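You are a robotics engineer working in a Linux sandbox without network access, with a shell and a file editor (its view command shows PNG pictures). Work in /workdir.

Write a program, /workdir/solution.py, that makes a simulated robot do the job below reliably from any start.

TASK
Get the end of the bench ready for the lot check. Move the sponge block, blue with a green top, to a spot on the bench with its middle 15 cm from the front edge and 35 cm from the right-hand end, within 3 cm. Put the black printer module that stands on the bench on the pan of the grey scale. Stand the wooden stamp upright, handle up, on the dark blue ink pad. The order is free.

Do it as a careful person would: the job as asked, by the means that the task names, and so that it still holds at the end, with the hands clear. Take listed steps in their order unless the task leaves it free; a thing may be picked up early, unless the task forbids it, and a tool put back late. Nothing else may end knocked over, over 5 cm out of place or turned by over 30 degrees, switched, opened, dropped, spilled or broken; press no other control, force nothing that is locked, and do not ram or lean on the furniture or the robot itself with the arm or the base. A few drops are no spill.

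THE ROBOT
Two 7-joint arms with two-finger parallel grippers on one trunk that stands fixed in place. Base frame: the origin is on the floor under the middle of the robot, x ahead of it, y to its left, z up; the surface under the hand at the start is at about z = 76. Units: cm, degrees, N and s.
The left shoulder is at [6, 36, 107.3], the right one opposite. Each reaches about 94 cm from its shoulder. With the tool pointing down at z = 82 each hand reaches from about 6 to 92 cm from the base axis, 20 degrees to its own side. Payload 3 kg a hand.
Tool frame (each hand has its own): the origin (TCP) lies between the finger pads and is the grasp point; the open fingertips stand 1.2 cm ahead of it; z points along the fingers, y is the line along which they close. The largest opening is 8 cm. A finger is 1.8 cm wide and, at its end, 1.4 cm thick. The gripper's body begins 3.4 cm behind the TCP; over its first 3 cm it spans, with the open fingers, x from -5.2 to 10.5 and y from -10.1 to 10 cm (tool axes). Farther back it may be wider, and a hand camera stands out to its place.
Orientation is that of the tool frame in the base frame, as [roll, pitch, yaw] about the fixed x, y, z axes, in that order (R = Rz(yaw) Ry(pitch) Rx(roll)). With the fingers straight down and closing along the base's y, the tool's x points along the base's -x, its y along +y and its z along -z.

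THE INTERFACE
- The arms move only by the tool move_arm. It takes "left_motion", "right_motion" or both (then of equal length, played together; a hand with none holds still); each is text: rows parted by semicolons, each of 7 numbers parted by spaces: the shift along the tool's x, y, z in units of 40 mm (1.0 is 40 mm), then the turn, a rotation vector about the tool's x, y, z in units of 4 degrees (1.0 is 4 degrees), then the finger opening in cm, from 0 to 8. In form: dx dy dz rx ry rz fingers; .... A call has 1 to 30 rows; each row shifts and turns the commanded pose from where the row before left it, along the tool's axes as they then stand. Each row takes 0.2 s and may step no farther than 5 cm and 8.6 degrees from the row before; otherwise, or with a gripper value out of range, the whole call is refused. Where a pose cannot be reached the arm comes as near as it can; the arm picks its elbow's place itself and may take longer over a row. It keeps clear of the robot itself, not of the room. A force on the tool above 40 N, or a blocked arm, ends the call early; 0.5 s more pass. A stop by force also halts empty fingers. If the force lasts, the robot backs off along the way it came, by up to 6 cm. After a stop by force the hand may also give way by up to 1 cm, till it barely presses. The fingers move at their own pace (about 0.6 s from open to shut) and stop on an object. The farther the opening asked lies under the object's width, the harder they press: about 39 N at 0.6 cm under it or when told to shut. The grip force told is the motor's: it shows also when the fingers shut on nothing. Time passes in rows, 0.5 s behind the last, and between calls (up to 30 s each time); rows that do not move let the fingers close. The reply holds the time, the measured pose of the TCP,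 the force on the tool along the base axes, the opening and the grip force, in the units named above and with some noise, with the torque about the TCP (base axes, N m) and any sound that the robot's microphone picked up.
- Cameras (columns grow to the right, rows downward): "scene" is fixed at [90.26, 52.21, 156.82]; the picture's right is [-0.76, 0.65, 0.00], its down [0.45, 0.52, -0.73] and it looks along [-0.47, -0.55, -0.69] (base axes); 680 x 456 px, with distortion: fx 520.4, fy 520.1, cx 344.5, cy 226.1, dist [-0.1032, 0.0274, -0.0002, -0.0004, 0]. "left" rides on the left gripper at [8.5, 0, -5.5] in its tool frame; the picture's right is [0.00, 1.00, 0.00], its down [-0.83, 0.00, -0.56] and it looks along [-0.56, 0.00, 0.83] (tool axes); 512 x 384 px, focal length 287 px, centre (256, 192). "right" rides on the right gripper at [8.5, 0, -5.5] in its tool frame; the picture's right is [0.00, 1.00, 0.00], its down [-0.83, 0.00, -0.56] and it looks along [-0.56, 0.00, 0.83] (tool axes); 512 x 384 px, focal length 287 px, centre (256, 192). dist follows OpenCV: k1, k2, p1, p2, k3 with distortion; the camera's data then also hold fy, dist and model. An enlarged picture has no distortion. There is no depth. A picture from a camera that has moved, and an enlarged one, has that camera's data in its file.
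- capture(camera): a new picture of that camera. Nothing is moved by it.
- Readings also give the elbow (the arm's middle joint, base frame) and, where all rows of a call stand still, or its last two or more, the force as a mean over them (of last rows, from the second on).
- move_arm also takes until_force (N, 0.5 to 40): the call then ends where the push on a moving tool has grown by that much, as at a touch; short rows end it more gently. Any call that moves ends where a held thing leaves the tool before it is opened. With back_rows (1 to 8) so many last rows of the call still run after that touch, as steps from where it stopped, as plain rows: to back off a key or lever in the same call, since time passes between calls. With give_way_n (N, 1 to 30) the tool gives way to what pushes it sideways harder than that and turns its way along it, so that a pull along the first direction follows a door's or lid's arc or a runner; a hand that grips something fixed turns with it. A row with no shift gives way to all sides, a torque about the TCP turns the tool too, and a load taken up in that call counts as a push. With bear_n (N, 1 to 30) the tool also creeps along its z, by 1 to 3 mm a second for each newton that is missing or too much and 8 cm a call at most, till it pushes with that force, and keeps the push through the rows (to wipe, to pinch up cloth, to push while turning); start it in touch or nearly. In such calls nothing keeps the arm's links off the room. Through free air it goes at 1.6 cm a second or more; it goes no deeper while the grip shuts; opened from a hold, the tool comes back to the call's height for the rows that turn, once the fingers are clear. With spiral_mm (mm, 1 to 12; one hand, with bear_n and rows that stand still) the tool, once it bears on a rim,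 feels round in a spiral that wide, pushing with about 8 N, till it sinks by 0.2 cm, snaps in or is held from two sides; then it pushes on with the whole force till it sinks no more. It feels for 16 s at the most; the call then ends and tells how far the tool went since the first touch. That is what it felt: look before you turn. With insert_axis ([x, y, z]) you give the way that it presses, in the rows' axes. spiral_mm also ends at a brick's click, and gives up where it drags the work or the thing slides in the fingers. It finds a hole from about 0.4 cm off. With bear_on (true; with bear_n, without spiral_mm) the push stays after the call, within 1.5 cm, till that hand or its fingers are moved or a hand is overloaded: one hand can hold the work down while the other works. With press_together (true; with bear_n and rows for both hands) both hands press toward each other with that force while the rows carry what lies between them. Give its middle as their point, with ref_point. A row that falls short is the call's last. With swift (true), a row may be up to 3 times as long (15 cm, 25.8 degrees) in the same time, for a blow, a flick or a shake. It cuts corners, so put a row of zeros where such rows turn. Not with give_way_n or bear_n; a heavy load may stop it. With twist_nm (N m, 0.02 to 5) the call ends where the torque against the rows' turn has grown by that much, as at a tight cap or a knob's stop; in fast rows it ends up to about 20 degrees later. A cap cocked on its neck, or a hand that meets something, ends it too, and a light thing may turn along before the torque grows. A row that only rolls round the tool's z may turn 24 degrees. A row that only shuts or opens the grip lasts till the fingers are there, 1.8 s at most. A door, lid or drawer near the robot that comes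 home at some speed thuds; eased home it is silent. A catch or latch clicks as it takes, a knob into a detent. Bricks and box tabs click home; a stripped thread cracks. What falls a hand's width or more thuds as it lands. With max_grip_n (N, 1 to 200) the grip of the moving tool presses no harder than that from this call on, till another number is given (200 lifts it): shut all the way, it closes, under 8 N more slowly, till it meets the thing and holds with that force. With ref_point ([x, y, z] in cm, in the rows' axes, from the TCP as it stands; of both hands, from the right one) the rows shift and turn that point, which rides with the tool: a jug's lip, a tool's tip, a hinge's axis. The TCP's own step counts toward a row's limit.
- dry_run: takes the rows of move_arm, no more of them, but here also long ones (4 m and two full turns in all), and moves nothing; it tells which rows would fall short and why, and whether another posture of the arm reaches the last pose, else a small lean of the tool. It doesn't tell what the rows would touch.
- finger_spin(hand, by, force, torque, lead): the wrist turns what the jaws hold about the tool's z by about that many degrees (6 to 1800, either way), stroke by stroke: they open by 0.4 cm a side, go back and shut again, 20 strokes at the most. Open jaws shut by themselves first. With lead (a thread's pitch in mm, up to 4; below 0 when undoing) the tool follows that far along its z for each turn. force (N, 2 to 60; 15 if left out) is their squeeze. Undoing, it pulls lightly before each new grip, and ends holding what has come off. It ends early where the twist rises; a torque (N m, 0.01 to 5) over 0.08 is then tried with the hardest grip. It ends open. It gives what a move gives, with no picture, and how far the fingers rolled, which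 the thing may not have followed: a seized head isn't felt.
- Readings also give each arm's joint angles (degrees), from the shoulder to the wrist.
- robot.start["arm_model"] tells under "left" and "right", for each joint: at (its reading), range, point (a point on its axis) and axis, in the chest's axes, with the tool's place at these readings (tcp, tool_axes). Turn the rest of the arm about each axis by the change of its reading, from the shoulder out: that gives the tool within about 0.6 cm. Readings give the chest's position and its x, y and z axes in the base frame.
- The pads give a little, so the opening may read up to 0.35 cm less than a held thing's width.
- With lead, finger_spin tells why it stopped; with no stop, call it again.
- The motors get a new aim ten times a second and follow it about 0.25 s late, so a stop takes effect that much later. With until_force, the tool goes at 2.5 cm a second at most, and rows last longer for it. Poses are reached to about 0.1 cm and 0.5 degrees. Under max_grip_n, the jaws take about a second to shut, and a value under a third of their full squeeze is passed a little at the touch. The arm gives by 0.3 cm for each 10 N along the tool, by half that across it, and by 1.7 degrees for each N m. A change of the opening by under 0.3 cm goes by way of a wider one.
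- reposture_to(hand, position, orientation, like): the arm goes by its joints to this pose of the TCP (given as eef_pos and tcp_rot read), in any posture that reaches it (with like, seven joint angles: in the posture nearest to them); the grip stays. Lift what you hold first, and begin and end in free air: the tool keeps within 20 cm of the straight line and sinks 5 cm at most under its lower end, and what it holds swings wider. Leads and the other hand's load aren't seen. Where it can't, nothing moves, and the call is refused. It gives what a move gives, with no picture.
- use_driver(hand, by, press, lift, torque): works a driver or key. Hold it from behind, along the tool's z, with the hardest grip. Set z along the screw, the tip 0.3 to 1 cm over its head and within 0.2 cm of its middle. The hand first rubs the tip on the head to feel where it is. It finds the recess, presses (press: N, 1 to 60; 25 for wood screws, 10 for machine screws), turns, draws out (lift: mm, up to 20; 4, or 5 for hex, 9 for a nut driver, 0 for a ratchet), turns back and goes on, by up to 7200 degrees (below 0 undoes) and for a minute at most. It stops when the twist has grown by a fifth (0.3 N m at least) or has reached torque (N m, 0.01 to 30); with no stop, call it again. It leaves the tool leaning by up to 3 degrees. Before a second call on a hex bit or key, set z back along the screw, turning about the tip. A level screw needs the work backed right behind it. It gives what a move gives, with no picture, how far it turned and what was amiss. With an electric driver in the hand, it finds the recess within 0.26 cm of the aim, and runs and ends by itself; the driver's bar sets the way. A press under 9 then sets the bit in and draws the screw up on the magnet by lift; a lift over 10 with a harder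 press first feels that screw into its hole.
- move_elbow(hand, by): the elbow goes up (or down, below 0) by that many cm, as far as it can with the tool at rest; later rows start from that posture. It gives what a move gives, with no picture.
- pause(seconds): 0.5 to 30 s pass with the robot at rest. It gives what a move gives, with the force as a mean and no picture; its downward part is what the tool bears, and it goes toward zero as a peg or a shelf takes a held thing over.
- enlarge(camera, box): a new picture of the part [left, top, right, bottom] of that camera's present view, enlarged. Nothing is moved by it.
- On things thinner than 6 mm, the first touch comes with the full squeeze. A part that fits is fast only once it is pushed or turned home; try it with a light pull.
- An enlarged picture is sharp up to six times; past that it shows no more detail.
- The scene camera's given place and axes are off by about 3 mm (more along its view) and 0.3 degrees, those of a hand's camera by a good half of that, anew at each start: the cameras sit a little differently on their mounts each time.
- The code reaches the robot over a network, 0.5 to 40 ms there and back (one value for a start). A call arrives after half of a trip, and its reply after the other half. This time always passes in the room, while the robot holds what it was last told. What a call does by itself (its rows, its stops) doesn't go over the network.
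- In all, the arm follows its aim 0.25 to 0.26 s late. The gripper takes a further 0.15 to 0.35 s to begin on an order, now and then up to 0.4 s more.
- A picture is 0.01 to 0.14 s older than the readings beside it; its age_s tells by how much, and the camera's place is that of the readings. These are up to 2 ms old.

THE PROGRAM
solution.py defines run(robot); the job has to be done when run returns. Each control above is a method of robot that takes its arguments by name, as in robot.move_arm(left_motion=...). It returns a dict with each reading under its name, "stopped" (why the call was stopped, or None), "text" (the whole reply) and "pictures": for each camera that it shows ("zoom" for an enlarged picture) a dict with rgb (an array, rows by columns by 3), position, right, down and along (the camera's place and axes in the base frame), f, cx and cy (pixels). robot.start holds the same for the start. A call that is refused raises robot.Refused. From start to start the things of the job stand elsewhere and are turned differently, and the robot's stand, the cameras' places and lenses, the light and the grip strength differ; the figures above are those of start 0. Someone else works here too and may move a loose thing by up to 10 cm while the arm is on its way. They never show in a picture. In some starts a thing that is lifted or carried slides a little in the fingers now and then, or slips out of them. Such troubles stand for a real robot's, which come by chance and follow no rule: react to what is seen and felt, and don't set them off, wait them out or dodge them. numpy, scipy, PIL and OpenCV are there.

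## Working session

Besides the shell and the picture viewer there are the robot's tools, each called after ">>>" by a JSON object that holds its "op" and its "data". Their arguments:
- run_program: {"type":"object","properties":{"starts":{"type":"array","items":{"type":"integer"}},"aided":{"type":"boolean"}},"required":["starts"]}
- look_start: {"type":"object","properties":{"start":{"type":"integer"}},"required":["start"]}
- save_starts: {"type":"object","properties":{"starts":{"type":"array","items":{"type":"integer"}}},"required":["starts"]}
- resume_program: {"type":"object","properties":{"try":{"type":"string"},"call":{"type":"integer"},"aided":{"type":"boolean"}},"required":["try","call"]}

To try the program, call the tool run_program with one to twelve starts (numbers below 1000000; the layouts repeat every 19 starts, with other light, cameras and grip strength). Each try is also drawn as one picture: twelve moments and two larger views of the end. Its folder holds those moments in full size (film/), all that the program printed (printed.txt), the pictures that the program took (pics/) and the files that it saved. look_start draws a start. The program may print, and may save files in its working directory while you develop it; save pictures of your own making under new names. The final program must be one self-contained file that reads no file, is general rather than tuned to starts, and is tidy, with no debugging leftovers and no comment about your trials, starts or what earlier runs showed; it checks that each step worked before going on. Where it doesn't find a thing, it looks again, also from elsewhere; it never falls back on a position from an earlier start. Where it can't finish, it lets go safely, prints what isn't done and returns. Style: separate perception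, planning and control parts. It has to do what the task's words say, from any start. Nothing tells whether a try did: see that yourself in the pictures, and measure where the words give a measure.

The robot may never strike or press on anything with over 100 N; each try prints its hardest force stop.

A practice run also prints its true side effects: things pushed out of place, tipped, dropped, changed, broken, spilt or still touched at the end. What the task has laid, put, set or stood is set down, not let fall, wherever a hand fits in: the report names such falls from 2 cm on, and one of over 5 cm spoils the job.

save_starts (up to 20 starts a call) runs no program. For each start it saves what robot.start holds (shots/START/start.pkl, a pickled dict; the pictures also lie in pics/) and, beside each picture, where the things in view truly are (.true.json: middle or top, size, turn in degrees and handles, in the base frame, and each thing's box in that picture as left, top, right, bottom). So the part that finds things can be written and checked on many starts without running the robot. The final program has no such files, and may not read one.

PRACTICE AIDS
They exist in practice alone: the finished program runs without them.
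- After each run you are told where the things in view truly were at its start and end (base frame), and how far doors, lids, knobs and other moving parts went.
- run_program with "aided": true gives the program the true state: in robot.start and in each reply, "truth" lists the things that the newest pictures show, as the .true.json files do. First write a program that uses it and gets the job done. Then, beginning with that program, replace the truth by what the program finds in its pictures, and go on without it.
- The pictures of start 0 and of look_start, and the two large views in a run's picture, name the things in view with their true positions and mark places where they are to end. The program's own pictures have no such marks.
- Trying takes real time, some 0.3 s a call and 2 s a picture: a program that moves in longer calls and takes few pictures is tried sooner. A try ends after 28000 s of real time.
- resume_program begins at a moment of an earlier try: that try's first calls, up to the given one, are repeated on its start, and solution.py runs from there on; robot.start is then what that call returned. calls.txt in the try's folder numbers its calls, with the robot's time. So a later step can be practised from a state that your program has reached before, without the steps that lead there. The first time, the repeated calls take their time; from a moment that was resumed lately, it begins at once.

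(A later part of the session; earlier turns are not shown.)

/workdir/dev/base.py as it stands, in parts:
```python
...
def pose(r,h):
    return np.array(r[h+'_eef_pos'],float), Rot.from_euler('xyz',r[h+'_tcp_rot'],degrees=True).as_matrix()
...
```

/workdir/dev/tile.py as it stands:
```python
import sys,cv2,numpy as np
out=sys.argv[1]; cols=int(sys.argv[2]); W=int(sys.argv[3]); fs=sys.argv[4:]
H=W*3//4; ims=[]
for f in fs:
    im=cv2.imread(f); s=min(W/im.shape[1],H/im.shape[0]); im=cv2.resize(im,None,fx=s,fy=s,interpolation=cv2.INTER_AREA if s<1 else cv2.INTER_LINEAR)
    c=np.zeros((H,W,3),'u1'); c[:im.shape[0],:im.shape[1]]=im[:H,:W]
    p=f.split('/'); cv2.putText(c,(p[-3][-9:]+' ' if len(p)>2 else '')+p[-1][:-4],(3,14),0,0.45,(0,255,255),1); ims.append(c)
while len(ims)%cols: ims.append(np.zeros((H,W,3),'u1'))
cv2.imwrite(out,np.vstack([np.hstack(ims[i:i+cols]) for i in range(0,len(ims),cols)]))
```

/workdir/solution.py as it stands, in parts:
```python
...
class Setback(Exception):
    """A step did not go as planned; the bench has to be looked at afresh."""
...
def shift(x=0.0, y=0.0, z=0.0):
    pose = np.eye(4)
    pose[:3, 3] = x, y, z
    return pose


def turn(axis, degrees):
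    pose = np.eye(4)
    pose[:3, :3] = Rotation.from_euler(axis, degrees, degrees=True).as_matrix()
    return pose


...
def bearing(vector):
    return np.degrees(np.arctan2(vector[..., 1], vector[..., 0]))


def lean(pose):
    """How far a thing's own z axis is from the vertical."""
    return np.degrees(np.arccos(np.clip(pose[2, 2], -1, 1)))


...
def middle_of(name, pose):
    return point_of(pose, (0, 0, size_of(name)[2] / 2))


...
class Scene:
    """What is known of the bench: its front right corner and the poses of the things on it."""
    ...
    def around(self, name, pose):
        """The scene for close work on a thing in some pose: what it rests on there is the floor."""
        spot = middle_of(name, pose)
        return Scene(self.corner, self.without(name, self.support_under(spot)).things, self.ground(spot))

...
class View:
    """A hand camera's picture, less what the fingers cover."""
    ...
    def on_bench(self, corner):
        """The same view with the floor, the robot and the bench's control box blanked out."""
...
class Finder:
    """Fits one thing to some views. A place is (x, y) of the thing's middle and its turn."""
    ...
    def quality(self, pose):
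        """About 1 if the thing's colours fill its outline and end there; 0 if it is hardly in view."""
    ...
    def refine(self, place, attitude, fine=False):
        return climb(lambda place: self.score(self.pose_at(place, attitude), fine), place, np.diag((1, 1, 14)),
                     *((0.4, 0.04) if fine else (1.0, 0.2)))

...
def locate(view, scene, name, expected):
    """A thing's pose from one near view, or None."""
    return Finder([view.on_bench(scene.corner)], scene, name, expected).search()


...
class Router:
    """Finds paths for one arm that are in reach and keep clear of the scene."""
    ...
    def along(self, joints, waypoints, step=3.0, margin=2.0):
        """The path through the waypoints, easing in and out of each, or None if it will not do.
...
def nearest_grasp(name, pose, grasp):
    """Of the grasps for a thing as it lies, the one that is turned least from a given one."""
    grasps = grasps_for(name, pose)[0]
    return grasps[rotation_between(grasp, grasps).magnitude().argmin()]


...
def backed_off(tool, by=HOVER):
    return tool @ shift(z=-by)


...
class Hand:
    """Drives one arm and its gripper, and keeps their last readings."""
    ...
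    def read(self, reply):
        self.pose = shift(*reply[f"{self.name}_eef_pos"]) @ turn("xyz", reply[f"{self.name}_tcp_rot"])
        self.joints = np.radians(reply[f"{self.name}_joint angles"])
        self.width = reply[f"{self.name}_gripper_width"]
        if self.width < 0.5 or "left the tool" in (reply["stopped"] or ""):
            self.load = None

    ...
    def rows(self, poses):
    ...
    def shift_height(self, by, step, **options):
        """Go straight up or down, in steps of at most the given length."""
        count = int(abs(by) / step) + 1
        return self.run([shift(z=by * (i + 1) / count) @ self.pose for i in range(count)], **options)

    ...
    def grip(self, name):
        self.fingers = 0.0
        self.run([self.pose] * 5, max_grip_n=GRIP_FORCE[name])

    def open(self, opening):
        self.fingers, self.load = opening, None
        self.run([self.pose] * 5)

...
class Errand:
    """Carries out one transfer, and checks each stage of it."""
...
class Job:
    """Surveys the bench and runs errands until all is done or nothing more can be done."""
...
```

View /tmp/a.png

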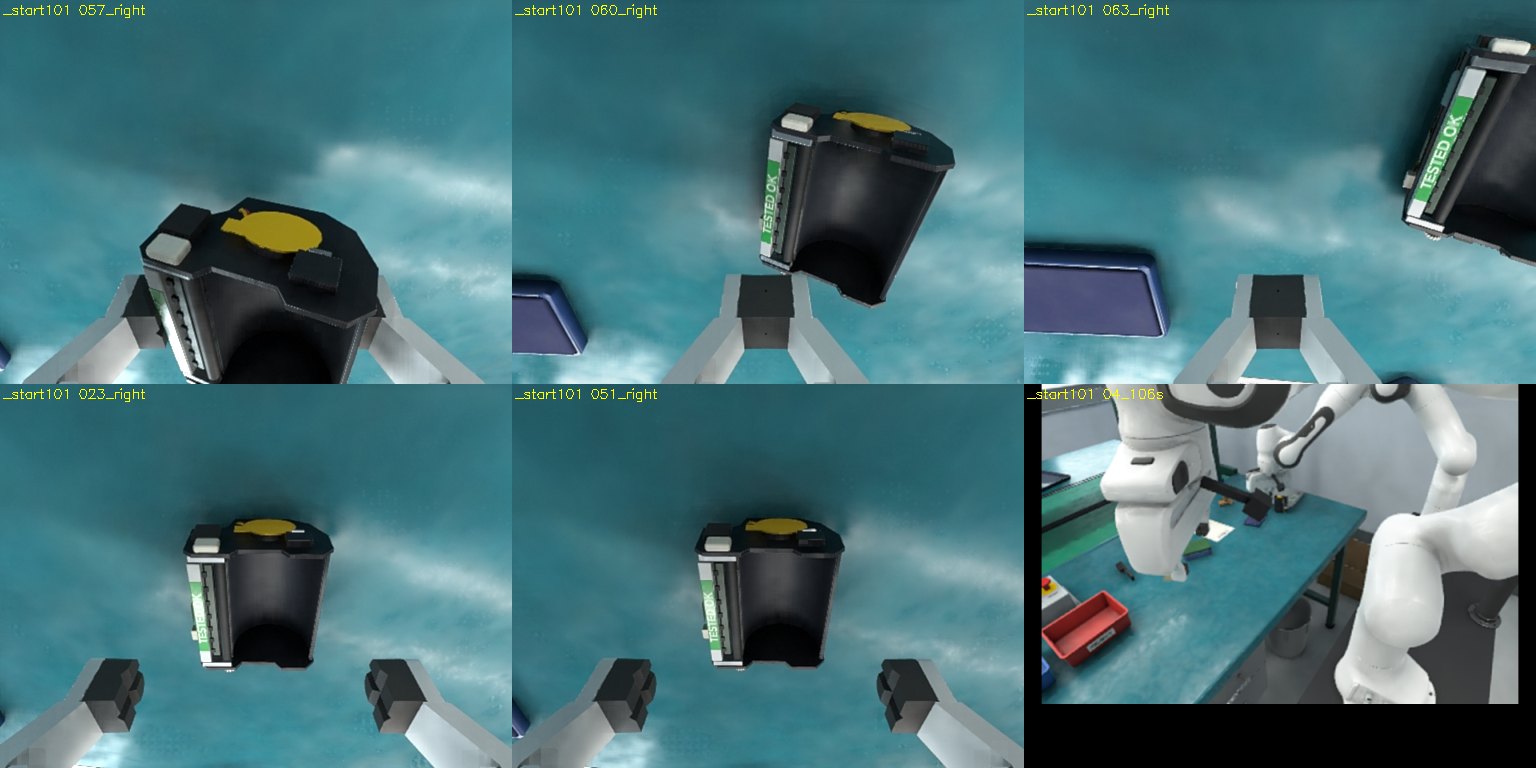

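```bash
cd /workdir; grep -h "grip" runs/0*/printed.txt | head -40; cat > dev/probe1.py <<'E'

def run(robot):
    hand = Hand(robot, "right"); hand.fingers = 0.0
    def show(tag):
        o = robot.capture(camera="right")
        t = {x['name']: x for x in o.get('truth', [])}
        m = t.get('tested printer module')
        print(tag, hand.pose[:3, 3].round(2), round(bearing(hand.pose[:3,1]),1), hand.width, m and {k:v for k,v in m.items() if k not in ('name','box')})
    show('start')
    hand.grip('module'); show('grip')
    hand.run([hand.pose]*3); show('wait')
    for k in range(4):
        s = hand.shift_height(1.0, 0.5)
        show(f'{k} {s}')
    for k in range(3):
        hand.run([hand.pose]*3); show('wait')
E
cat src/[0-9]_*.py dev/probe1.py > solution.py
```

```text
left_gripper_width: 8.02
right_gripper_width: 7.99
  [20] grip right 5.71 tilt 0
  [41] grip right 5.72 tilt 0
  [65] grip left 5.34 tilt 0
  [89] grip left 3.02 tilt 68
  [19] grip right 5.69 tilt 0
  [44] grip right 5.72 tilt 0
  [70] grip left 5.17 tilt 0
  [93] grip right 3.0 tilt 8
  [118] grip right 3.0 tilt 23
  [148] grip right 3.01 tilt 23
  [19] grip right 5.75 tilt 0
  [44] grip right 5.71 tilt 0
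  [72] grip left 5.15 tilt 0
  [96] grip right 3.02 tilt 7
  [121] grip right 3.01 tilt 15
  [30] grip right 5.72 tilt 0
  [56] grip right 5.71 tilt 0
  [83] grip left 5.33 tilt 0
  [106] grip left 2.96 tilt 22
  [131] grip left 2.99 tilt 0
  [152] grip right 3.03 tilt 0
  [19] grip right 5.7 tilt 0
  [44] grip right 5.69 tilt 0
  [70] grip left 5.09 tilt 0
  [94] grip left 3.02 tilt 45
  [117] grip right 3.03 tilt 0
  [141] grip right 3.01 tilt 0
  [19] grip left 7.07 tilt 15
  [42] grip right 7.08 tilt 0
  [19] grip right 7.07 tilt 15
  [43] grip right 7.06 tilt 0
  [19] grip right 7.05 tilt 0
  [42] grip right 5.74 tilt 0
  [33] grip right 5.71 tilt 0
  [20] grip right 7.05 tilt 0
  [43] grip right 7.08 tilt 0
  [19] grip left 7.03 tilt 15
  [42] grip right 7.08 tilt 15
```

>>> {"op": "resume_program", "data": {"try": "runs/014_start101", "call": 40, "aided": true}}

```text
start 101: the program ran to its end; ended at 110 s after 19 calls; force stops 0; side effects: module tested1 is still touched; picture: runs/016_start101/film.png
truly, at the start (base frame, cm): sponge middle [71.6, 26.4, 77.6]; packing end top [70.0, 25.0, 76.0], turned -90.0 degrees; tested printer module middle [45.0, 18.6, 77.6], turned -162.0 degrees; kitchen scale pan top [73.8, -20.0, 77.8], turned -90.0 degrees; rubber stamp middle [87.3, -5.1, 79.9], turned -120.0 degrees; ink pad middle [61.7, -1.1, 76.6], turned -79.0 degrees; kitchen scale tare button middle [63.4, -25.5, 77.9], slid to -0.0 (shut 0.0, open 0.2); kitchen scale middle [72.0, -20.0, 76.9], turned -90.0 degrees; lot card middle [78.0, 13.0, 76.0], turned -86.0 degrees; spray bottle trigger middle [98.3, 30.4, 98.5], turned to -0.0 degrees (shut 0.0, open 20.0); anti-static brush middle [82.9, 47.3, 77.0], turned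 -10.0 degrees
truly, at the end (base frame, cm): sponge middle [71.6, 26.4, 77.6]; packing end top [70.0, 25.0, 76.0], turned -90.0 degrees; tested printer module middle [45.2, 18.4, 81.8], turned -163.0 degrees; rubber stamp middle [87.3, -5.1, 79.9], turned -120.0 degrees; ink pad middle [61.7, -1.1, 76.6], turned -79.0 degrees; lot card middle [78.0, 13.0, 76.0], turned -86.0 degrees
truly, parts that move: kitchen scale tare button slides from 0 (shut) to 2 (open) mm: -0 at the start, -0 to -0 on the way, -0 at the end; spray bottle trigger turns from 0 (shut) to 20 (open) degrees: -0 at the start, -0 to -0 on the way, -0 at the end
start [45.22 18.26 77.98] 105.7 7.99 {'centre': [45.3, 17.6, 77.8], 'size': [7.1, 6.0, 3.2], 'yaw': -162.0, 'tilt': 25, 'foot_top_z': [75.1, 80.5]}
grip [45.22 18.27 77.99] 105.7 5.66 {'centre': [45.2, 18.4, 77.8], 'size': [7.1, 6.0, 3.2], 'yaw': -163.0, 'tilt': 22, 'foot_top_z': [75.2, 80.4]}
wait [45.22 18.27 77.99] 105.7 5.66 {'centre': [45.2, 18.4, 77.8], 'size': [7.1, 6.0, 3.2], 'yaw': -163.0, 'tilt': 22, 'foot_top_z': [75.2, 80.4]}
0 None [45.23 18.26 78.84] 105.7 5.66 {'centre': [45.2, 18.4, 78.7], 'size': [7.1, 6.0, 3.2], 'yaw': -163.0, 'tilt': 22, 'foot_top_z': [76.1, 81.3]}
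1 None [45.24 18.3  79.95] 105.7 5.66 {'centre': [45.2, 18.4, 79.8], 'size': [7.1, 6.0, 3.2], 'yaw': -163.0, 'tilt': 22, 'foot_top_z': [77.2, 82.4]}
2 None [45.14 18.24 80.91] 105.7 5.66 {'centre': [45.1, 18.4, 80.7], 'size': [7.1, 6.0, 3.2], 'yaw': -163.0, 'tilt': 22, 'foot_top_z': [78.1, 83.3]}
3 None [45.2  18.28 81.93] 105.7 5.66 {'centre': [45.2, 18.4, 81.8], 'size': [7.1, 6.0, 3.2], 'yaw': -163.0, 'tilt': 22, 'foot_top_z': [79.2, 84.4]}
wait [45.2  18.28 81.92] 105.7 5.66 {'centre': [45.2, 18.4, 81.8], 'size': [7.1, 6.0, 3.2], 'yaw': -163.0, 'tilt': 22, 'foot_top_z': [79.2, 84.4]}
wait [45.2  18.28 81.92] 105.7 5.66 {'centre': [45.2, 18.4, 81.8], 'size': [7.1, 6.0, 3.2], 'yaw': -163.0, 'tilt': 22, 'foot_top_z': [79.2, 84.4]}
wait [45.2  18.28 81.92] 105.7 5.66 {'centre': [45.2, 18.4, 81.8], 'size': [7.1, 6.0, 3.2], 'yaw': -163.0, 'tilt': 22, 'foot_top_z': [79.2, 84.4]}
```

>>> {"op": "resume_program", "data": {"try": "runs/014_start101", "call": 19, "aided": true}}

```text
start 101: the program ran to its end; ended at 63 s after 19 calls; force stops 0; side effects: none; picture: runs/017_start101/film.png
truly, at the start (base frame, cm): sponge middle [71.6, 26.4, 77.6]; packing end top [70.0, 25.0, 76.0], turned -90.0 degrees; tested printer module middle [45.0, 18.6, 77.6], turned -162.0 degrees; kitchen scale pan top [73.8, -20.0, 77.8], turned -90.0 degrees; rubber stamp middle [87.3, -5.1, 79.9], turned -120.0 degrees; ink pad middle [61.7, -1.1, 76.6], turned -79.0 degrees; kitchen scale tare button middle [63.4, -25.5, 77.9], slid to -0.0 (shut 0.0, open 0.2); kitchen scale middle [72.0, -20.0, 76.9], turned -90.0 degrees; lot card middle [78.0, 13.0, 76.0], turned -86.0 degrees; spray bottle trigger middle [98.3, 30.4, 98.5], turned to -0.0 degrees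 (shut 0.0, open 20.0); anti-static brush middle [82.9, 47.3, 77.0], turned -10.0 degrees
truly, at the end (base frame, cm): sponge middle [71.6, 26.4, 77.6]; packing end top [70.0, 25.0, 76.0], turned -90.0 degrees; tested printer module middle [45.1, 18.4, 77.6], turned -162.0 degrees; rubber stamp middle [87.3, -5.1, 79.9], turned -120.0 degrees; ink pad middle [61.7, -1.1, 76.6], turned -79.0 degrees; lot card middle [78.0, 13.0, 76.0], turned -86.0 degrees
truly, parts that move: kitchen scale tare button slides from 0 (shut) to 2 (open) mm: -0 at the start, -0 to -0 on the way, -0 at the end; spray bottle trigger turns from 0 (shut) to 20 (open) degrees: -0 at the start, -0 to -0 on the way, -0 at the end
start [44.94 18.49 77.93] 108.4 7.99 {'centre': [45.0, 18.6, 77.6], 'size': [7.1, 6.0, 3.2], 'yaw': -162.0, 'tilt': 0, 'foot_top_z': [76.0, 79.2]}
grip [44.94 18.5  77.94] 108.4 5.72 {'centre': [45.0, 18.4, 77.6], 'size': [7.1, 6.0, 3.2], 'yaw': -162.0, 'tilt': 0, 'foot_top_z': [76.0, 79.2]}
wait [44.94 18.5  77.94] 108.4 5.72 {'centre': [45.0, 18.4, 77.6], 'size': [7.1, 6.0, 3.2], 'yaw': -162.0, 'tilt': 0, 'foot_top_z': [76.0, 79.2]}
0 None [44.93 18.49 78.9 ] 108.4 5.72 {'centre': [45.0, 18.4, 78.6], 'size': [7.1, 6.0, 3.2], 'yaw': -162.0, 'tilt': 0, 'foot_top_z': [77.0, 80.2]}
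1 None [45.01 18.47 79.91] 108.4 5.72 {'centre': [45.1, 18.4, 79.6], 'size': [7.1, 6.0, 3.2], 'yaw': -162.0, 'tilt': 0, 'foot_top_z': [78.0, 81.2]}
2 None [45.02 18.45 80.88] 108.4 5.72 {'centre': [45.1, 18.4, 80.5], 'size': [7.1, 6.0, 3.2], 'yaw': -162.0, 'tilt': 0, 'foot_top_z': [78.9, 82.2]}
3 stopped in row 5 (right hand): the held thing left the tool; the commanded pose is now the measured one [45.03 18.48 81.87] 108.4 0.0 {'centre': [45.1, 18.4, 77.6], 'size': [7.1, 6.0, 3.2], 'yaw': -162.0, 'tilt': 0, 'foot_top_z': [76.0, 79.2]}
wait [45.03 18.47 81.87] 108.4 0.0 {'centre': [45.1, 18.4, 77.6], 'size': [7.1, 6.0, 3.2], 'yaw': -162.0, 'tilt': 0, 'foot_top_z': [76.0, 79.2]}
wait [45.03 18.47 81.88] 108.4 0.0 {'centre': [45.1, 18.4, 77.6], 'size': [7.1, 6.0, 3.2], 'yaw': -162.0, 'tilt': 0, 'foot_top_z': [76.0, 79.2]}
wait [45.03 18.47 81.88] 108.4 0.0 {'centre': [45.1, 18.4, 77.6], 'size': [7.1, 6.0, 3.2], 'yaw': -162.0, 'tilt': 0, 'foot_top_z': [76.0, 79.2]}
```

```bash
cd /workdir; cat > dev/probe1.py <<'E'

def run(robot):
    hand = Hand(robot, "right"); hand.fingers = 8.0
    def show(tag):
        o = robot.capture(camera="right")
        t = {x['name']: x for x in o.get('truth', [])}
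        m = t.get('tested printer module')
        print(tag, hand.pose[:3, 3].round(2), round(bearing(hand.pose[:3,1]),1), hand.width, m and {k:v for k,v in m.items() if k not in ('name','box','size')})
    show('start')
    start=hand.pose; end=start.copy(); end[:3,3]=(45.22,18.26,77.98)
    for k in range(6):
        s = hand.run([start+(k*2+i+1)/12*(end-start) for i in range(2)])
        show(f'{k} {s}')
E
cat src/[0-9]_*.py dev/probe1.py > solution.py; sed -n 36,46p runs/014_start101/calls.txt; python dev/tile.py /tmp/a.png 3 512 $(ls runs/016_start101/pics/*_right.png | head -3)  $(ls runs/017_start101/pics/*_right.png | head -3)
```

```text
36 89.4 s move_arm
37 89.4 s capture
38 91.8 s move_arm
39 91.8 s capture
40 95.6 s move_arm
41 97.9 s move_arm
42 100.2 s move_arm
43 105.5 s move_arm
44 108.0 s move_arm
45 110.8 s move_arm
46 110.8 s capture
```

>>> {"op": "resume_program", "data": {"try": "runs/014_start101", "call": 39, "aided": true}}

```text
start 101: the program ran to its end; ended at 99 s after 13 calls; force stops 0; side effects: none; picture: runs/018_start101/film.png
truly, at the start (base frame, cm): sponge middle [71.6, 26.4, 77.6]; packing end top [70.0, 25.0, 76.0], turned -90.0 degrees; tested printer module middle [45.0, 18.6, 77.6], turned -162.0 degrees; kitchen scale pan top [73.8, -20.0, 77.8], turned -90.0 degrees; rubber stamp middle [87.3, -5.1, 79.9], turned -120.0 degrees; ink pad middle [61.7, -1.1, 76.6], turned -79.0 degrees; kitchen scale tare button middle [63.4, -25.5, 77.9], slid to -0.0 (shut 0.0, open 0.2); kitchen scale middle [72.0, -20.0, 76.9], turned -90.0 degrees; lot card middle [78.0, 13.0, 76.0], turned -86.0 degrees; spray bottle trigger middle [98.3, 30.4, 98.5], turned to -0.0 degrees (shut 0.0, open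 20.0); anti-static brush middle [82.9, 47.3, 77.0], turned -10.0 degrees
truly, at the end (base frame, cm): sponge middle [71.6, 26.4, 77.6]; packing end top [70.0, 25.0, 76.0], turned -90.0 degrees; tested printer module middle [45.1, 18.4, 77.6], turned -161.0 degrees; rubber stamp middle [87.3, -5.1, 79.9], turned -120.0 degrees; lot card middle [78.0, 13.0, 76.0], turned -86.0 degrees
truly, parts that move: kitchen scale tare button slides from 0 (shut) to 2 (open) mm: -0 at the start, -0 to -0 on the way, -0 at the end; spray bottle trigger turns from 0 (shut) to 20 (open) degrees: -0 at the start, -0 to -0 on the way, -0 at the end
start [45.07 18.39 82.98] 106.3 7.99 {'centre': [45.1, 18.4, 77.6], 'yaw': -161.0, 'tilt': 0, 'foot_top_z': [76.0, 79.2]}
0 None [45.05 18.42 82.15] 106.3 7.99 {'centre': [45.1, 18.4, 77.6], 'yaw': -161.0, 'tilt': 0, 'foot_top_z': [76.0, 79.2]}
1 None [45.13 18.31 81.28] 106.3 7.99 {'centre': [45.1, 18.4, 77.6], 'yaw': -161.0, 'tilt': 0, 'foot_top_z': [76.0, 79.2]}
2 None [45.25 18.35 80.56] 106.3 7.99 {'centre': [45.1, 18.4, 77.6], 'yaw': -161.0, 'tilt': 0, 'foot_top_z': [76.0, 79.2]}
3 None [45.17 18.29 79.57] 106.3 7.99 {'centre': [45.1, 18.4, 77.6], 'yaw': -161.0, 'tilt': 0, 'foot_top_z': [76.0, 79.2]}
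4 None [45.11 18.27 78.82] 106.3 7.99 {'centre': [45.1, 18.4, 77.6], 'yaw': -161.0, 'tilt': 0, 'foot_top_z': [76.0, 79.2]}
5 None [45.29 18.26 77.97] 106.3 7.99 {'centre': [45.1, 18.4, 77.6], 'yaw': -161.0, 'tilt': 0, 'foot_top_z': [76.0, 79.2]}
```

View /tmp/a.png

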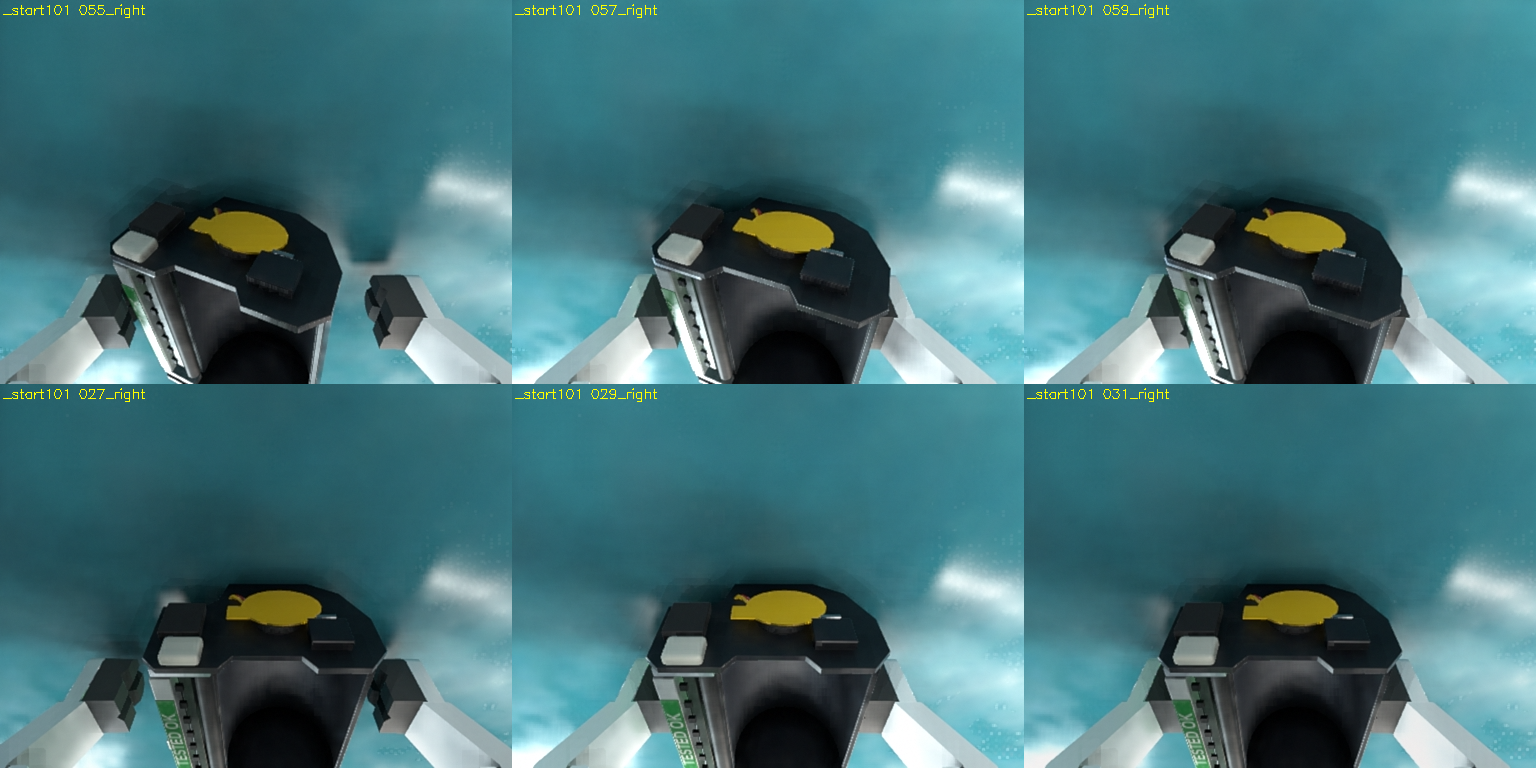

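```bash
cd /workdir; cat > dev/probe1.py <<'E'

def run(robot):
    hand = Hand(robot, "right"); hand.fingers = 8.0
    def show(tag):
        o = robot.capture(camera="right")
        t = {x['name']: x for x in o.get('truth', [])}
        m = t.get('tested printer module')
        print(tag, hand.pose[:3, 3].round(2), round(bearing(hand.pose[:3,1]),1), hand.width, m and {k:v for k,v in m.items() if k not in ('name','box','size')})
    scene=Scene(shift(33,-35,76))
    view=View(robot.start['pictures']['right'],hand.pose,hand.width)
    pose=locate(view,scene,'module',np.eye(4)); scene.things['module']=pose
    print(middle_of('module',pose), bearing(pose[:3,0]), lean(pose))
    grasp=nearest_grasp('module',pose,hand.pose)
    path=Router(hand.arm,scene.around('module',pose),8.0).along(hand.joints,[backed_off(grasp,4),grasp],step=1.0)
    print(hand.pose[:3,3])
    for p in path.poses: print(p[:3,3].round(2), bearing(p[:3,1]).round(1), lean(p).round(1))
    print(hand.rows(path.poses))
    s=hand.run(path.poses,until_force=4); show(str(s))
E
cat src/[0-9]_*.py dev/probe1.py > solution.py
```

```text
(no output)
```

>>> {"op": "resume_program", "data": {"try": "runs/014_start101", "call": 39, "aided": true}}

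```text
start 101: the program ran to its end; ended at 95 s after 2 calls; force stops 0; side effects: none; picture: runs/019_start101/film.png
truly, at the start (base frame, cm): sponge middle [71.6, 26.4, 77.6]; packing end top [70.0, 25.0, 76.0], turned -90.0 degrees; tested printer module middle [45.0, 18.6, 77.6], turned -162.0 degrees; kitchen scale pan top [73.8, -20.0, 77.8], turned -90.0 degrees; rubber stamp middle [87.3, -5.1, 79.9], turned -120.0 degrees; ink pad middle [61.7, -1.1, 76.6], turned -79.0 degrees; kitchen scale tare button middle [63.4, -25.5, 77.9], slid to -0.0 (shut 0.0, open 0.2); kitchen scale middle [72.0, -20.0, 76.9], turned -90.0 degrees; lot card middle [78.0, 13.0, 76.0], turned -86.0 degrees; spray bottle trigger middle [98.3, 30.4, 98.5], turned to -0.0 degrees (shut 0.0, open 20.0); anti-static brush middle [82.9, 47.3, 77.0], turned -10.0 degrees
truly, at the end (base frame, cm): sponge middle [71.6, 26.4, 77.6]; packing end top [70.0, 25.0, 76.0], turned -90.0 degrees; tested printer module middle [45.1, 18.4, 77.6], turned -161.0 degrees; rubber stamp middle [87.3, -5.1, 79.9], turned -120.0 degrees; lot card middle [78.0, 13.0, 76.0], turned -86.0 degrees
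truly, parts that move: kitchen scale tare button slides from 0 (shut) to 2 (open) mm: -0 at the start, -0 to -0 on the way, -0 at the end; spray bottle trigger turns from 0 (shut) to 20 (open) degrees: -0 at the start, -0 to -0 on the way, -0 at the end
[45.1 18.4 77.6] -161.20000000000005 0.0
[45.03 18.41 82.99]
[45.05 18.39 82.81] 106.7 179.8
[45.07 18.4  82.45] 107.6 179.9
[45.09 18.4  82.08] 108.4 180.0
[45.1 18.4 81.9] 108.8 180.0
[45.1  18.4  81.63] 108.8 180.0
[45.1 18.4 81.1] 108.8 180.0
[45.1 18.4 80.3] 108.8 180.0
[45.1 18.4 79.5] 108.8 180.0
[45.1 18.4 78.7] 108.8 180.0
[45.1  18.4  78.17] 108.8 180.0
[45.1 18.4 77.9] 108.8 180.0
['-0.0040 -0.0055 0.0450 -0.0188 -0.0099 -0.1067 8.0000', '-0.0046 -0.0005 0.0910 -0.0130 0.0135 -0.2073 8.0000', '-0.0046 -0.0007 0.0910 -0.0128 0.0136 -0.2073 8.0000', '-0.0024 -0.0004 0.0455 -0.0063 0.0069 -0.1037 8.0000', '0.0000 0.0000 0.0667 -0.0000 -0.0000 0.0000 8.0000', '0.0000 0.0000 0.1333 -0.0000 0.0000 0.0000 8.0000', '0.0000 0.0000 0.2000 -0.0000 0.0000 0.0000 8.0000', '0.0000 0.0000 0.2000 -0.0000 0.0000 0.0000 8.0000', '0.0000 0.0000 0.2000 -0.0000 0.0000 0.0000 8.0000', '0.0000 0.0000 0.1333 -0.0000 0.0000 0.0000 8.0000', '0.0000 0.0000 0.0667 -0.0000 0.0000 0.0000 8.0000']
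None [45.13 18.35 77.93] 108.7 7.99 {'centre': [45.1, 18.4, 77.6], 'yaw': -161.0, 'tilt': 0, 'foot_top_z': [76.0, 79.2]}
```

```bash
cd /workdir; cat > dev/probe2.py <<'E'

_take=Errand.take
def take(self):
    print('take', self.grasp[:3,3].round(2), bearing(self.grasp[:3,1]).round(1), 'rest', middle_of(self.name,self.rest).round(2), bearing(self.rest[:3,0]).round(1), lean(self.rest).round(1))
    return _take(self)
Errand.take=take
_grip=Hand.grip
def grip(self,name):
    o=self.robot.capture(camera=self.name)
    print('pre-grip', self.pose[:3,3].round(2), bearing(self.pose[:3,1]).round(1), [{k:v for k,v in m.items() if k not in ('name','box','size')} for m in o['truth'] if 'module' in m['name']])
    return _grip(self,name)
Hand.grip=grip
_attempt=Job.attempt
def attempt(self,t):
    if t.name!='module': raise Setback('enough')
    return _attempt(self,t)
Job.attempt=attempt
E
cat src/[0-9]_*.py dev/spy.py dev/probe2.py > solution.py
```

```text
(no output)
```

>>> {"op": "run_program", "data": {"starts": [101], "aided": true}}

```text
start 101: the program ran to its end; ended at 89 s after 39 calls; force stops 0; side effects: none; picture: runs/020_start101/film.png
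truly, at the start (base frame, cm): sponge middle [71.6, 26.4, 77.6]; packing end top [70.0, 25.0, 76.0], turned -90.0 degrees; tested printer module middle [45.0, 18.6, 77.6], turned -162.0 degrees; kitchen scale pan top [73.8, -20.0, 77.8], turned -90.0 degrees; rubber stamp middle [87.3, -5.1, 79.9], turned -120.0 degrees; ink pad middle [61.7, -1.1, 76.6], turned -79.0 degrees; kitchen scale tare button middle [63.4, -25.5, 77.9], slid to -0.0 (shut 0.0, open 0.2); kitchen scale middle [72.0, -20.0, 76.9], turned -90.0 degrees; lot card middle [78.0, 13.0, 76.0], turned -86.0 degrees; spray bottle trigger middle [98.3, 30.4, 98.5], turned to -0.0 degrees (shut 0.0, open 20.0); anti-static brush middle [82.9, 47.3, 77.0], turned -10.0 degrees
truly, at the end (base frame, cm): sponge middle [71.6, 26.4, 77.6]; packing end top [70.0, 25.0, 76.0], turned -90.0 degrees; tested printer module middle [73.6, -20.1, 79.4], turned 150.0 degrees; rubber stamp middle [87.3, -5.1, 79.9], turned -120.0 degrees; ink pad middle [61.7, -1.1, 76.6], turned -79.0 degrees
truly, parts that move: kitchen scale tare button slides from 0 (shut) to 2 (open) mm: -0 at the start, -0 to -0 on the way, -0 at the end; spray bottle trigger turns from 0 (shut) to 20 (open) degrees: -0 at the start, -0 to -0 on the way, -0 at the end
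[13 t=32] survey module:0.2/0-0 sponge:0.2/0-0 stamp:0.2/0-0 pad:0.1/0-0 scale:0.1/0-0 bottle:[96.8, 26.7, 91.0]/0 todo ['module', 'sponge', 'stamp']
  [16] sight module:0.1/0-0
  [18] sight module:0.1/0-0
take [45.03 18.53 77.9 ] 108.4 rest [45.03 18.53 77.6 ] -161.6 0.0
pre-grip [45.02 18.52 77.9 ] 108.3 [{'centre': [45.0, 18.6, 77.6], 'yaw': -162.0, 'tilt': 0, 'foot_top_z': [76.0, 79.2]}]
  [21] grip right 5.72 tilt 0
  [26] touch True 0.00 5.72
  [29] sight module:0.1/0-0
[39 t=89] survey module:0.1/0-0 sponge:0.2/0-0 stamp:0.2/0-0 pad:0.1/0-0 scale:0.1/0-0 bottle:[96.9, 26.7, 91.0]/0 todo ['sponge', 'stamp']
Giving up: enough
Not done: the sponge is not at its spot
Not done: the stamp does not stand on the ink pad
```

```bash
cd /workdir; cat src/[0-9]_*.py > solution.py; cat > dev/offline.py <<'E'
import sys, json, numpy as np
from PIL import Image
sys.path.insert(0,'/workdir')
exec(''.join(open(f).read() for f in sorted(__import__('glob').glob('/workdir/src/[0-9]_*.py'))))
CAM=np.eye(4); CAM[:3,:3]=np.array([[0,1,0],[-0.829,0,-0.559],[-0.559,0,0.829]]).T; CAM[:3,3]=(8.5,0,-5.5)
def load_view(path,width=8.0):
    j=json.load(open(path[:-4]+'.json')); j['rgb']=np.array(Image.open(path).convert('RGB'))
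    c=np.eye(4); c[:3,:3]=np.array([j['right'],j['down'],j['along']]).T; c[:3,3]=j['position']
    tool=c@np.linalg.inv(CAM)
    return View(j,tool,width),tool
E
cat runs/014_start101/pics/051_right.json; OMP_NUM_THREADS=1 python - <<'E'
exec(open('/workdir/dev/offline.py').read())
for n in ('021','023','032','049','051'):
    v,tool=load_view(f'runs/014_start101/pics/{n}_right.png')
    p=locate(v,Scene(shift(33,-35,76)),'module',np.eye(4))
    print(n,tool[:3,3].round(2),bearing(tool[:3,1]).round(1),middle_of('module',p).round(2),bearing(p[:3,0]).round(1),lean(p).round(1))
E
```

```text
{"position": [36.88, 16.19, 88.43], "right": [-0.2766, 0.961, 0.0], "down": [0.7928, 0.2282, 0.5652], "along": [0.5431, 0.1563, -0.825], "f": 287.2, "cx": 256.0, "cy": 192.0, "age_s": 0.055}021 [44.95 18.8  88.11] 107.9 [44.95 18.55 77.6 ] -161.6 0.0
023 [44.93 18.68 82.96] 108.4 [45.   18.55 77.6 ] -161.6 0.0
032 [45.04 18.62 91.87] 108.4 [45.05 18.4  77.6 ] -164.0 0.0
049 [44.67 18.44 87.85] 106.1 [45.1 18.4 77.6] -164.4 0.0
051 [45.09 18.55 82.99] 106.1 [45.15 18.4  77.6 ] -164.4 0.0
```

```bash
cd /workdir; cat > dev/probe1.py <<'E'

def run(robot):
    hand = Hand(robot, "right"); hand.fingers = 8.0
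    def show(tag):
        o = robot.capture(camera="right")
        t = {x['name']: x for x in o.get('truth', [])}
        m = t.get('tested printer module')
        print(tag, hand.pose[:3, 3].round(2), round(bearing(hand.pose[:3,1]),1), round(lean(hand.pose),1), hand.width, m and {k:v for k,v in m.items() if k not in ('name','box','size')})
    scene=Scene(shift(33,-35,76))
    pose=shift(45.15,18.4,76)@turn('z',-164.4); scene.things['module']=pose
    grasp=nearest_grasp('module',pose,hand.pose)
    path=Router(hand.arm,scene.around('module',pose),8.0).along(hand.joints,[backed_off(grasp,4),grasp],step=1.0)
    print(hand.pose[:3,3], np.degrees(hand.joints))
    for p in path.poses: print(p[:3,3].round(2), bearing(p[:3,1]).round(1), lean(p).round(1))
    s=hand.run(path.poses,until_force=4); show(str(s)); print(np.degrees(hand.joints))
E
cat src/[0-9]_*.py dev/probe1.py > solution.py; cat runs/016_start101/calls.txt | head -3; grep -i -A14 "^t:" runs/016_start101/printed.txt | head
```

```text
1 5.0 s move_arm
2 9.2 s move_arm
3 13.1 s move_arm
```

>>> {"op": "resume_program", "data": {"try": "runs/014_start101", "call": 39, "aided": true}}

```text
start 101: the program ran to its end; ended at 94 s after 2 calls; force stops 0; side effects: none; picture: runs/021_start101/film.png
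truly, at the start (base frame, cm): sponge middle [71.6, 26.4, 77.6]; packing end top [70.0, 25.0, 76.0], turned -90.0 degrees; tested printer module middle [45.0, 18.6, 77.6], turned -162.0 degrees; kitchen scale pan top [73.8, -20.0, 77.8], turned -90.0 degrees; rubber stamp middle [87.3, -5.1, 79.9], turned -120.0 degrees; ink pad middle [61.7, -1.1, 76.6], turned -79.0 degrees; kitchen scale tare button middle [63.4, -25.5, 77.9], slid to -0.0 (shut 0.0, open 0.2); kitchen scale middle [72.0, -20.0, 76.9], turned -90.0 degrees; lot card middle [78.0, 13.0, 76.0], turned -86.0 degrees; spray bottle trigger middle [98.3, 30.4, 98.5], turned to -0.0 degrees (shut 0.0, open 20.0); anti-static brush middle [82.9, 47.3, 77.0], turned -10.0 degrees
truly, at the end (base frame, cm): sponge middle [71.6, 26.4, 77.6]; packing end top [70.0, 25.0, 76.0], turned -90.0 degrees; tested printer module middle [45.1, 18.4, 77.6], turned -161.0 degrees; rubber stamp middle [87.3, -5.1, 79.9], turned -120.0 degrees; lot card middle [78.0, 13.0, 76.0], turned -86.0 degrees
truly, parts that move: kitchen scale tare button slides from 0 (shut) to 2 (open) mm: -0 at the start, -0 to -0 on the way, -0 at the end; spray bottle trigger turns from 0 (shut) to 20 (open) degrees: -0 at the start, -0 to -0 on the way, -0 at the end
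[45.03 18.41 82.99] [ 30.5  43.   27.   97.9 -26.1  45.4  53.6]
[45.06 18.39 82.81] 106.2 179.8
[45.1  18.4  82.45] 106.0 179.9
[45.13 18.4  82.08] 105.7 180.0
[45.15 18.4  81.9 ] 105.6 180.0
[45.15 18.4  81.63] 105.6 180.0
[45.15 18.4  81.1 ] 105.6 180.0
[45.15 18.4  80.3 ] 105.6 180.0
[45.15 18.4  79.5 ] 105.6 180.0
[45.15 18.4  78.7 ] 105.6 180.0
[45.15 18.4  78.17] 105.6 180.0
[45.15 18.4  77.9 ] 105.6 180.0
None [45.21 18.31 77.95] 105.8 179.7 7.99 {'centre': [45.1, 18.4, 77.6], 'yaw': -161.0, 'tilt': 0, 'foot_top_z': [76.0, 79.2]}
[ 31.   48.9  25.7  96.2 -29.1  41.5  55.4]
```

```bash
cd /workdir; cat > dev/probe1.py <<'E'

def run(robot):
    hand = Hand(robot, "right"); hand.fingers = 8.0
    def show(tag):
        o = robot.capture(camera="right")
        t = {x['name']: x for x in o.get('truth', [])}
        m = t.get('tested printer module')
        print(tag, hand.pose[:3, 3].round(2), round(bearing(hand.pose[:3,1]),1), round(lean(hand.pose),1), hand.width, m and {k:v for k,v in m.items() if k not in ('name','box','size')})
    scene=Scene(shift(33,-35,76))
    pose=shift(45.15,18.35,76)@turn('z',-164.4); scene.things['module']=pose
    grasp=nearest_grasp('module',pose,hand.pose)
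    path=Router(hand.arm,scene.around('module',pose),8.0).along(hand.joints,[backed_off(grasp,4),grasp],step=1.0)
    s=hand.run(path.poses,until_force=4); show(str(s))
    hand.run([hand.pose]*10); show('still')
    for dy in (0.25,0.5,0.75,1.0):
        hand.run([backed_off(grasp,k) for k in (1,2,3,4)])
        g=shift(y=dy)@grasp
        hand.run([backed_off(g,4)])
        hand.run([backed_off(g,k) for k in (3.7,3,2.2,1.4,0.7,0.2,0)]); show(str(dy))
E
cat src/[0-9]_*.py dev/probe1.py > solution.py
```

```text
(no output)
```

>>> {"op": "resume_program", "data": {"try": "runs/014_start101", "call": 39, "aided": true}}

```text
start 101: the program ran to its end; ended at 118 s after 20 calls; force stops 0; side effects: none; picture: runs/022_start101/film.png
truly, at the start (base frame, cm): sponge middle [71.6, 26.4, 77.6]; packing end top [70.0, 25.0, 76.0], turned -90.0 degrees; tested printer module middle [45.0, 18.6, 77.6], turned -162.0 degrees; kitchen scale pan top [73.8, -20.0, 77.8], turned -90.0 degrees; rubber stamp middle [87.3, -5.1, 79.9], turned -120.0 degrees; ink pad middle [61.7, -1.1, 76.6], turned -79.0 degrees; kitchen scale tare button middle [63.4, -25.5, 77.9], slid to -0.0 (shut 0.0, open 0.2); kitchen scale middle [72.0, -20.0, 76.9], turned -90.0 degrees; lot card middle [78.0, 13.0, 76.0], turned -86.0 degrees; spray bottle trigger middle [98.3, 30.4, 98.5], turned to -0.0 degrees (shut 0.0, open 20.0); anti-static brush middle [82.9, 47.3, 77.0], turned -10.0 degrees
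truly, at the end (base frame, cm): sponge middle [71.6, 26.4, 77.6]; packing end top [70.0, 25.0, 76.0], turned -90.0 degrees; tested printer module middle [45.1, 18.4, 77.6], turned -161.0 degrees; rubber stamp middle [87.3, -5.1, 79.9], turned -120.0 degrees; lot card middle [78.0, 13.0, 76.0], turned -86.0 degrees
truly, parts that move: kitchen scale tare button slides from 0 (shut) to 2 (open) mm: -0 at the start, -0 to -0 on the way, -0 at the end; spray bottle trigger turns from 0 (shut) to 20 (open) degrees: -0 at the start, -0 to -0 on the way, -0 at the end
None [45.2  18.29 77.91] 105.8 179.7 7.99 {'centre': [45.1, 18.4, 77.6], 'yaw': -161.0, 'tilt': 0, 'foot_top_z': [76.0, 79.2]}
still [45.2  18.29 77.92] 105.8 179.7 7.99 {'centre': [45.1, 18.4, 77.6], 'yaw': -161.0, 'tilt': 0, 'foot_top_z': [76.0, 79.2]}
0.25 [45.13 18.65 77.93] 105.3 179.7 7.99 {'centre': [45.1, 18.4, 77.6], 'yaw': -161.0, 'tilt': 0, 'foot_top_z': [76.0, 79.2]}
0.5 [45.15 18.9  77.9 ] 105.3 179.7 7.99 {'centre': [45.1, 18.4, 77.6], 'yaw': -161.0, 'tilt': 0, 'foot_top_z': [76.0, 79.2]}
0.75 [45.16 19.1  77.95] 105.6 179.7 7.99 {'centre': [45.1, 18.4, 77.6], 'yaw': -161.0, 'tilt': 0, 'foot_top_z': [76.0, 79.2]}
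1.0 [45.26 19.35 77.93] 105.6 179.7 7.99 {'centre': [45.1, 18.4, 77.6], 'yaw': -161.0, 'tilt': 0, 'foot_top_z': [76.0, 79.2]}
```

```bash
cd /workdir; cat src/[0-9]_*.py > solution.py; OMP_NUM_THREADS=1 python - <<'E'
exec(open('/workdir/dev/offline.py').read())
import glob,time
for f,w in [('runs/016_start101/pics/055_right.png',8),('runs/016_start101/pics/057_right.png',5.7),('runs/017_start101/pics/027_right.png',8),('runs/017_start101/pics/029_right.png',5.7)]+[(f,8) for f in sorted(glob.glob('runs/022_start101/pics/*_right.png'))]:
    v,tool=load_view(f,w); t=time.time()
    sc=Scene(shift(33,-35,76))
    p=locate(v,sc,'module',np.eye(4))
    F=Finder([v.on_bench(sc.corner)],sc,'module')
    print(f[-25:],tool[:3,3].round(2),None if p is None else (middle_of('module',p).round(2),bearing(p[:3,0]).round(1),lean(p).round(1),round(F.quality(p),2)), round(time.time()-t,1))
    out=[]
    for a in F.attitudes[:3]:
        s,pl=F.refine(np.array([45.1,18.4,-162.]),a,fine=True); out.append((round(s),pl.round(1).tolist()))
    print('   ',out)
E
```

```text
art101/pics/055_right.png [45.26 18.31 78.02] (array([45.4 , 17.8 , 78.11]), np.float64(17.4), np.float64(27.0), np.float32(2.47)) 0.2
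    [(21070, [45.4, 17.6, -166.9]), (27934, [45.4, 17.7, -164.8]), (19835, [46.1, 18.0, -169.7])]
art101/pics/057_right.png [45.26 18.32 78.03] (array([45.  , 19.15, 78.11]), np.float64(26.6), np.float64(27.0), np.float32(2.8)) 0.2
    [(21377, [45.7, 18.4, -156.4]), (27385, [45.4, 18.3, -162.7]), (20534, [45.6, 18.8, -164.8])]
art101/pics/027_right.png [44.99 18.54 77.97] (array([45.2 , 18.55, 77.6 ]), np.float64(-161.9), np.float64(0.0), np.float32(2.63)) 0.2
    [(34137, [45.2, 18.5, -162.0]), (25778, [45.2, 18.8, -150.8]), (24568, [44.9, 18.8, -167.6])]
art101/pics/029_right.png [44.98 18.56 77.99] (array([44.6, 19.4, 77.6]), np.float64(21.6), np.float64(0.0), np.float32(2.19)) 0.2
    [(28065, [45.2, 18.4, -162.0]), (24010, [45.1, 19.2, -150.8]), (23150, [45.4, 18.6, -162.0])]
art101/pics/054_right.png [45.08 18.47 83.02] (array([45.1, 18.4, 77.6]), np.float64(-161.2), np.float64(0.0), np.float32(2.02)) 0.2
    [(21759, [45.1, 18.4, -161.3]), (13758, [45.1, 18.8, -155.7]), (11473, [44.7, 18.4, -164.1])]
art101/pics/056_right.png [45.21 18.37 77.95] (array([45.25, 18.4 , 77.6 ]), np.float64(-161.2), np.float64(0.0), np.float32(2.52)) 0.2
    [(34045, [45.2, 18.4, -161.3]), (25578, [45.5, 18.4, -162.0]), (23718, [45.1, 18.8, -164.8])]
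art101/pics/059_right.png [45.22 18.37 77.96] (array([45.25, 18.4 , 77.6 ]), np.float64(-161.2), np.float64(0.0), np.float32(2.47)) 0.2
    [(33632, [45.3, 18.4, -161.3]), (25477, [45.4, 18.4, -162.0]), (23639, [45.1, 18.8, -162.0])]
art101/pics/064_right.png [45.16 18.71 77.96] (array([45.25, 18.4 , 77.6 ]), np.float64(-161.2), np.float64(0.0), np.float32(2.5)) 0.2
    [(32945, [45.3, 18.4, -161.3]), (25056, [45.6, 18.4, -162.0]), (24491, [45.1, 18.7, -169.0])]
art101/pics/068_right.png [45.18 19.   77.97] (array([45.25, 18.4 , 77.6 ]), np.float64(-160.5), np.float64(0.0), np.float32(2.62)) 0.2
    [(32793, [45.3, 18.4, -160.6]), (25236, [45.6, 18.4, -162.0]), (26237, [45.1, 18.8, -162.0])]
art101/pics/073_right.png [45.18 19.17 78.  ] (array([45.25, 18.4 , 77.6 ]), np.float64(-160.9), np.float64(0.0), np.float32(2.62)) 0.2
    [(31742, [45.2, 18.4, -162.0]), (26778, [45.1, 18.8, -158.5]), (26633, [45.2, 18.8, -162.7])]
art101/pics/078_right.png [45.28 19.41 78.  ] (array([45.25, 18.45, 77.6 ]), np.float64(-161.9), np.float64(0.0), np.float32(2.68)) 0.2
    [(30967, [45.3, 18.3, -161.3]), (28331, [44.8, 18.8, -162.0]), (27121, [45.4, 18.7, -165.5])]
```

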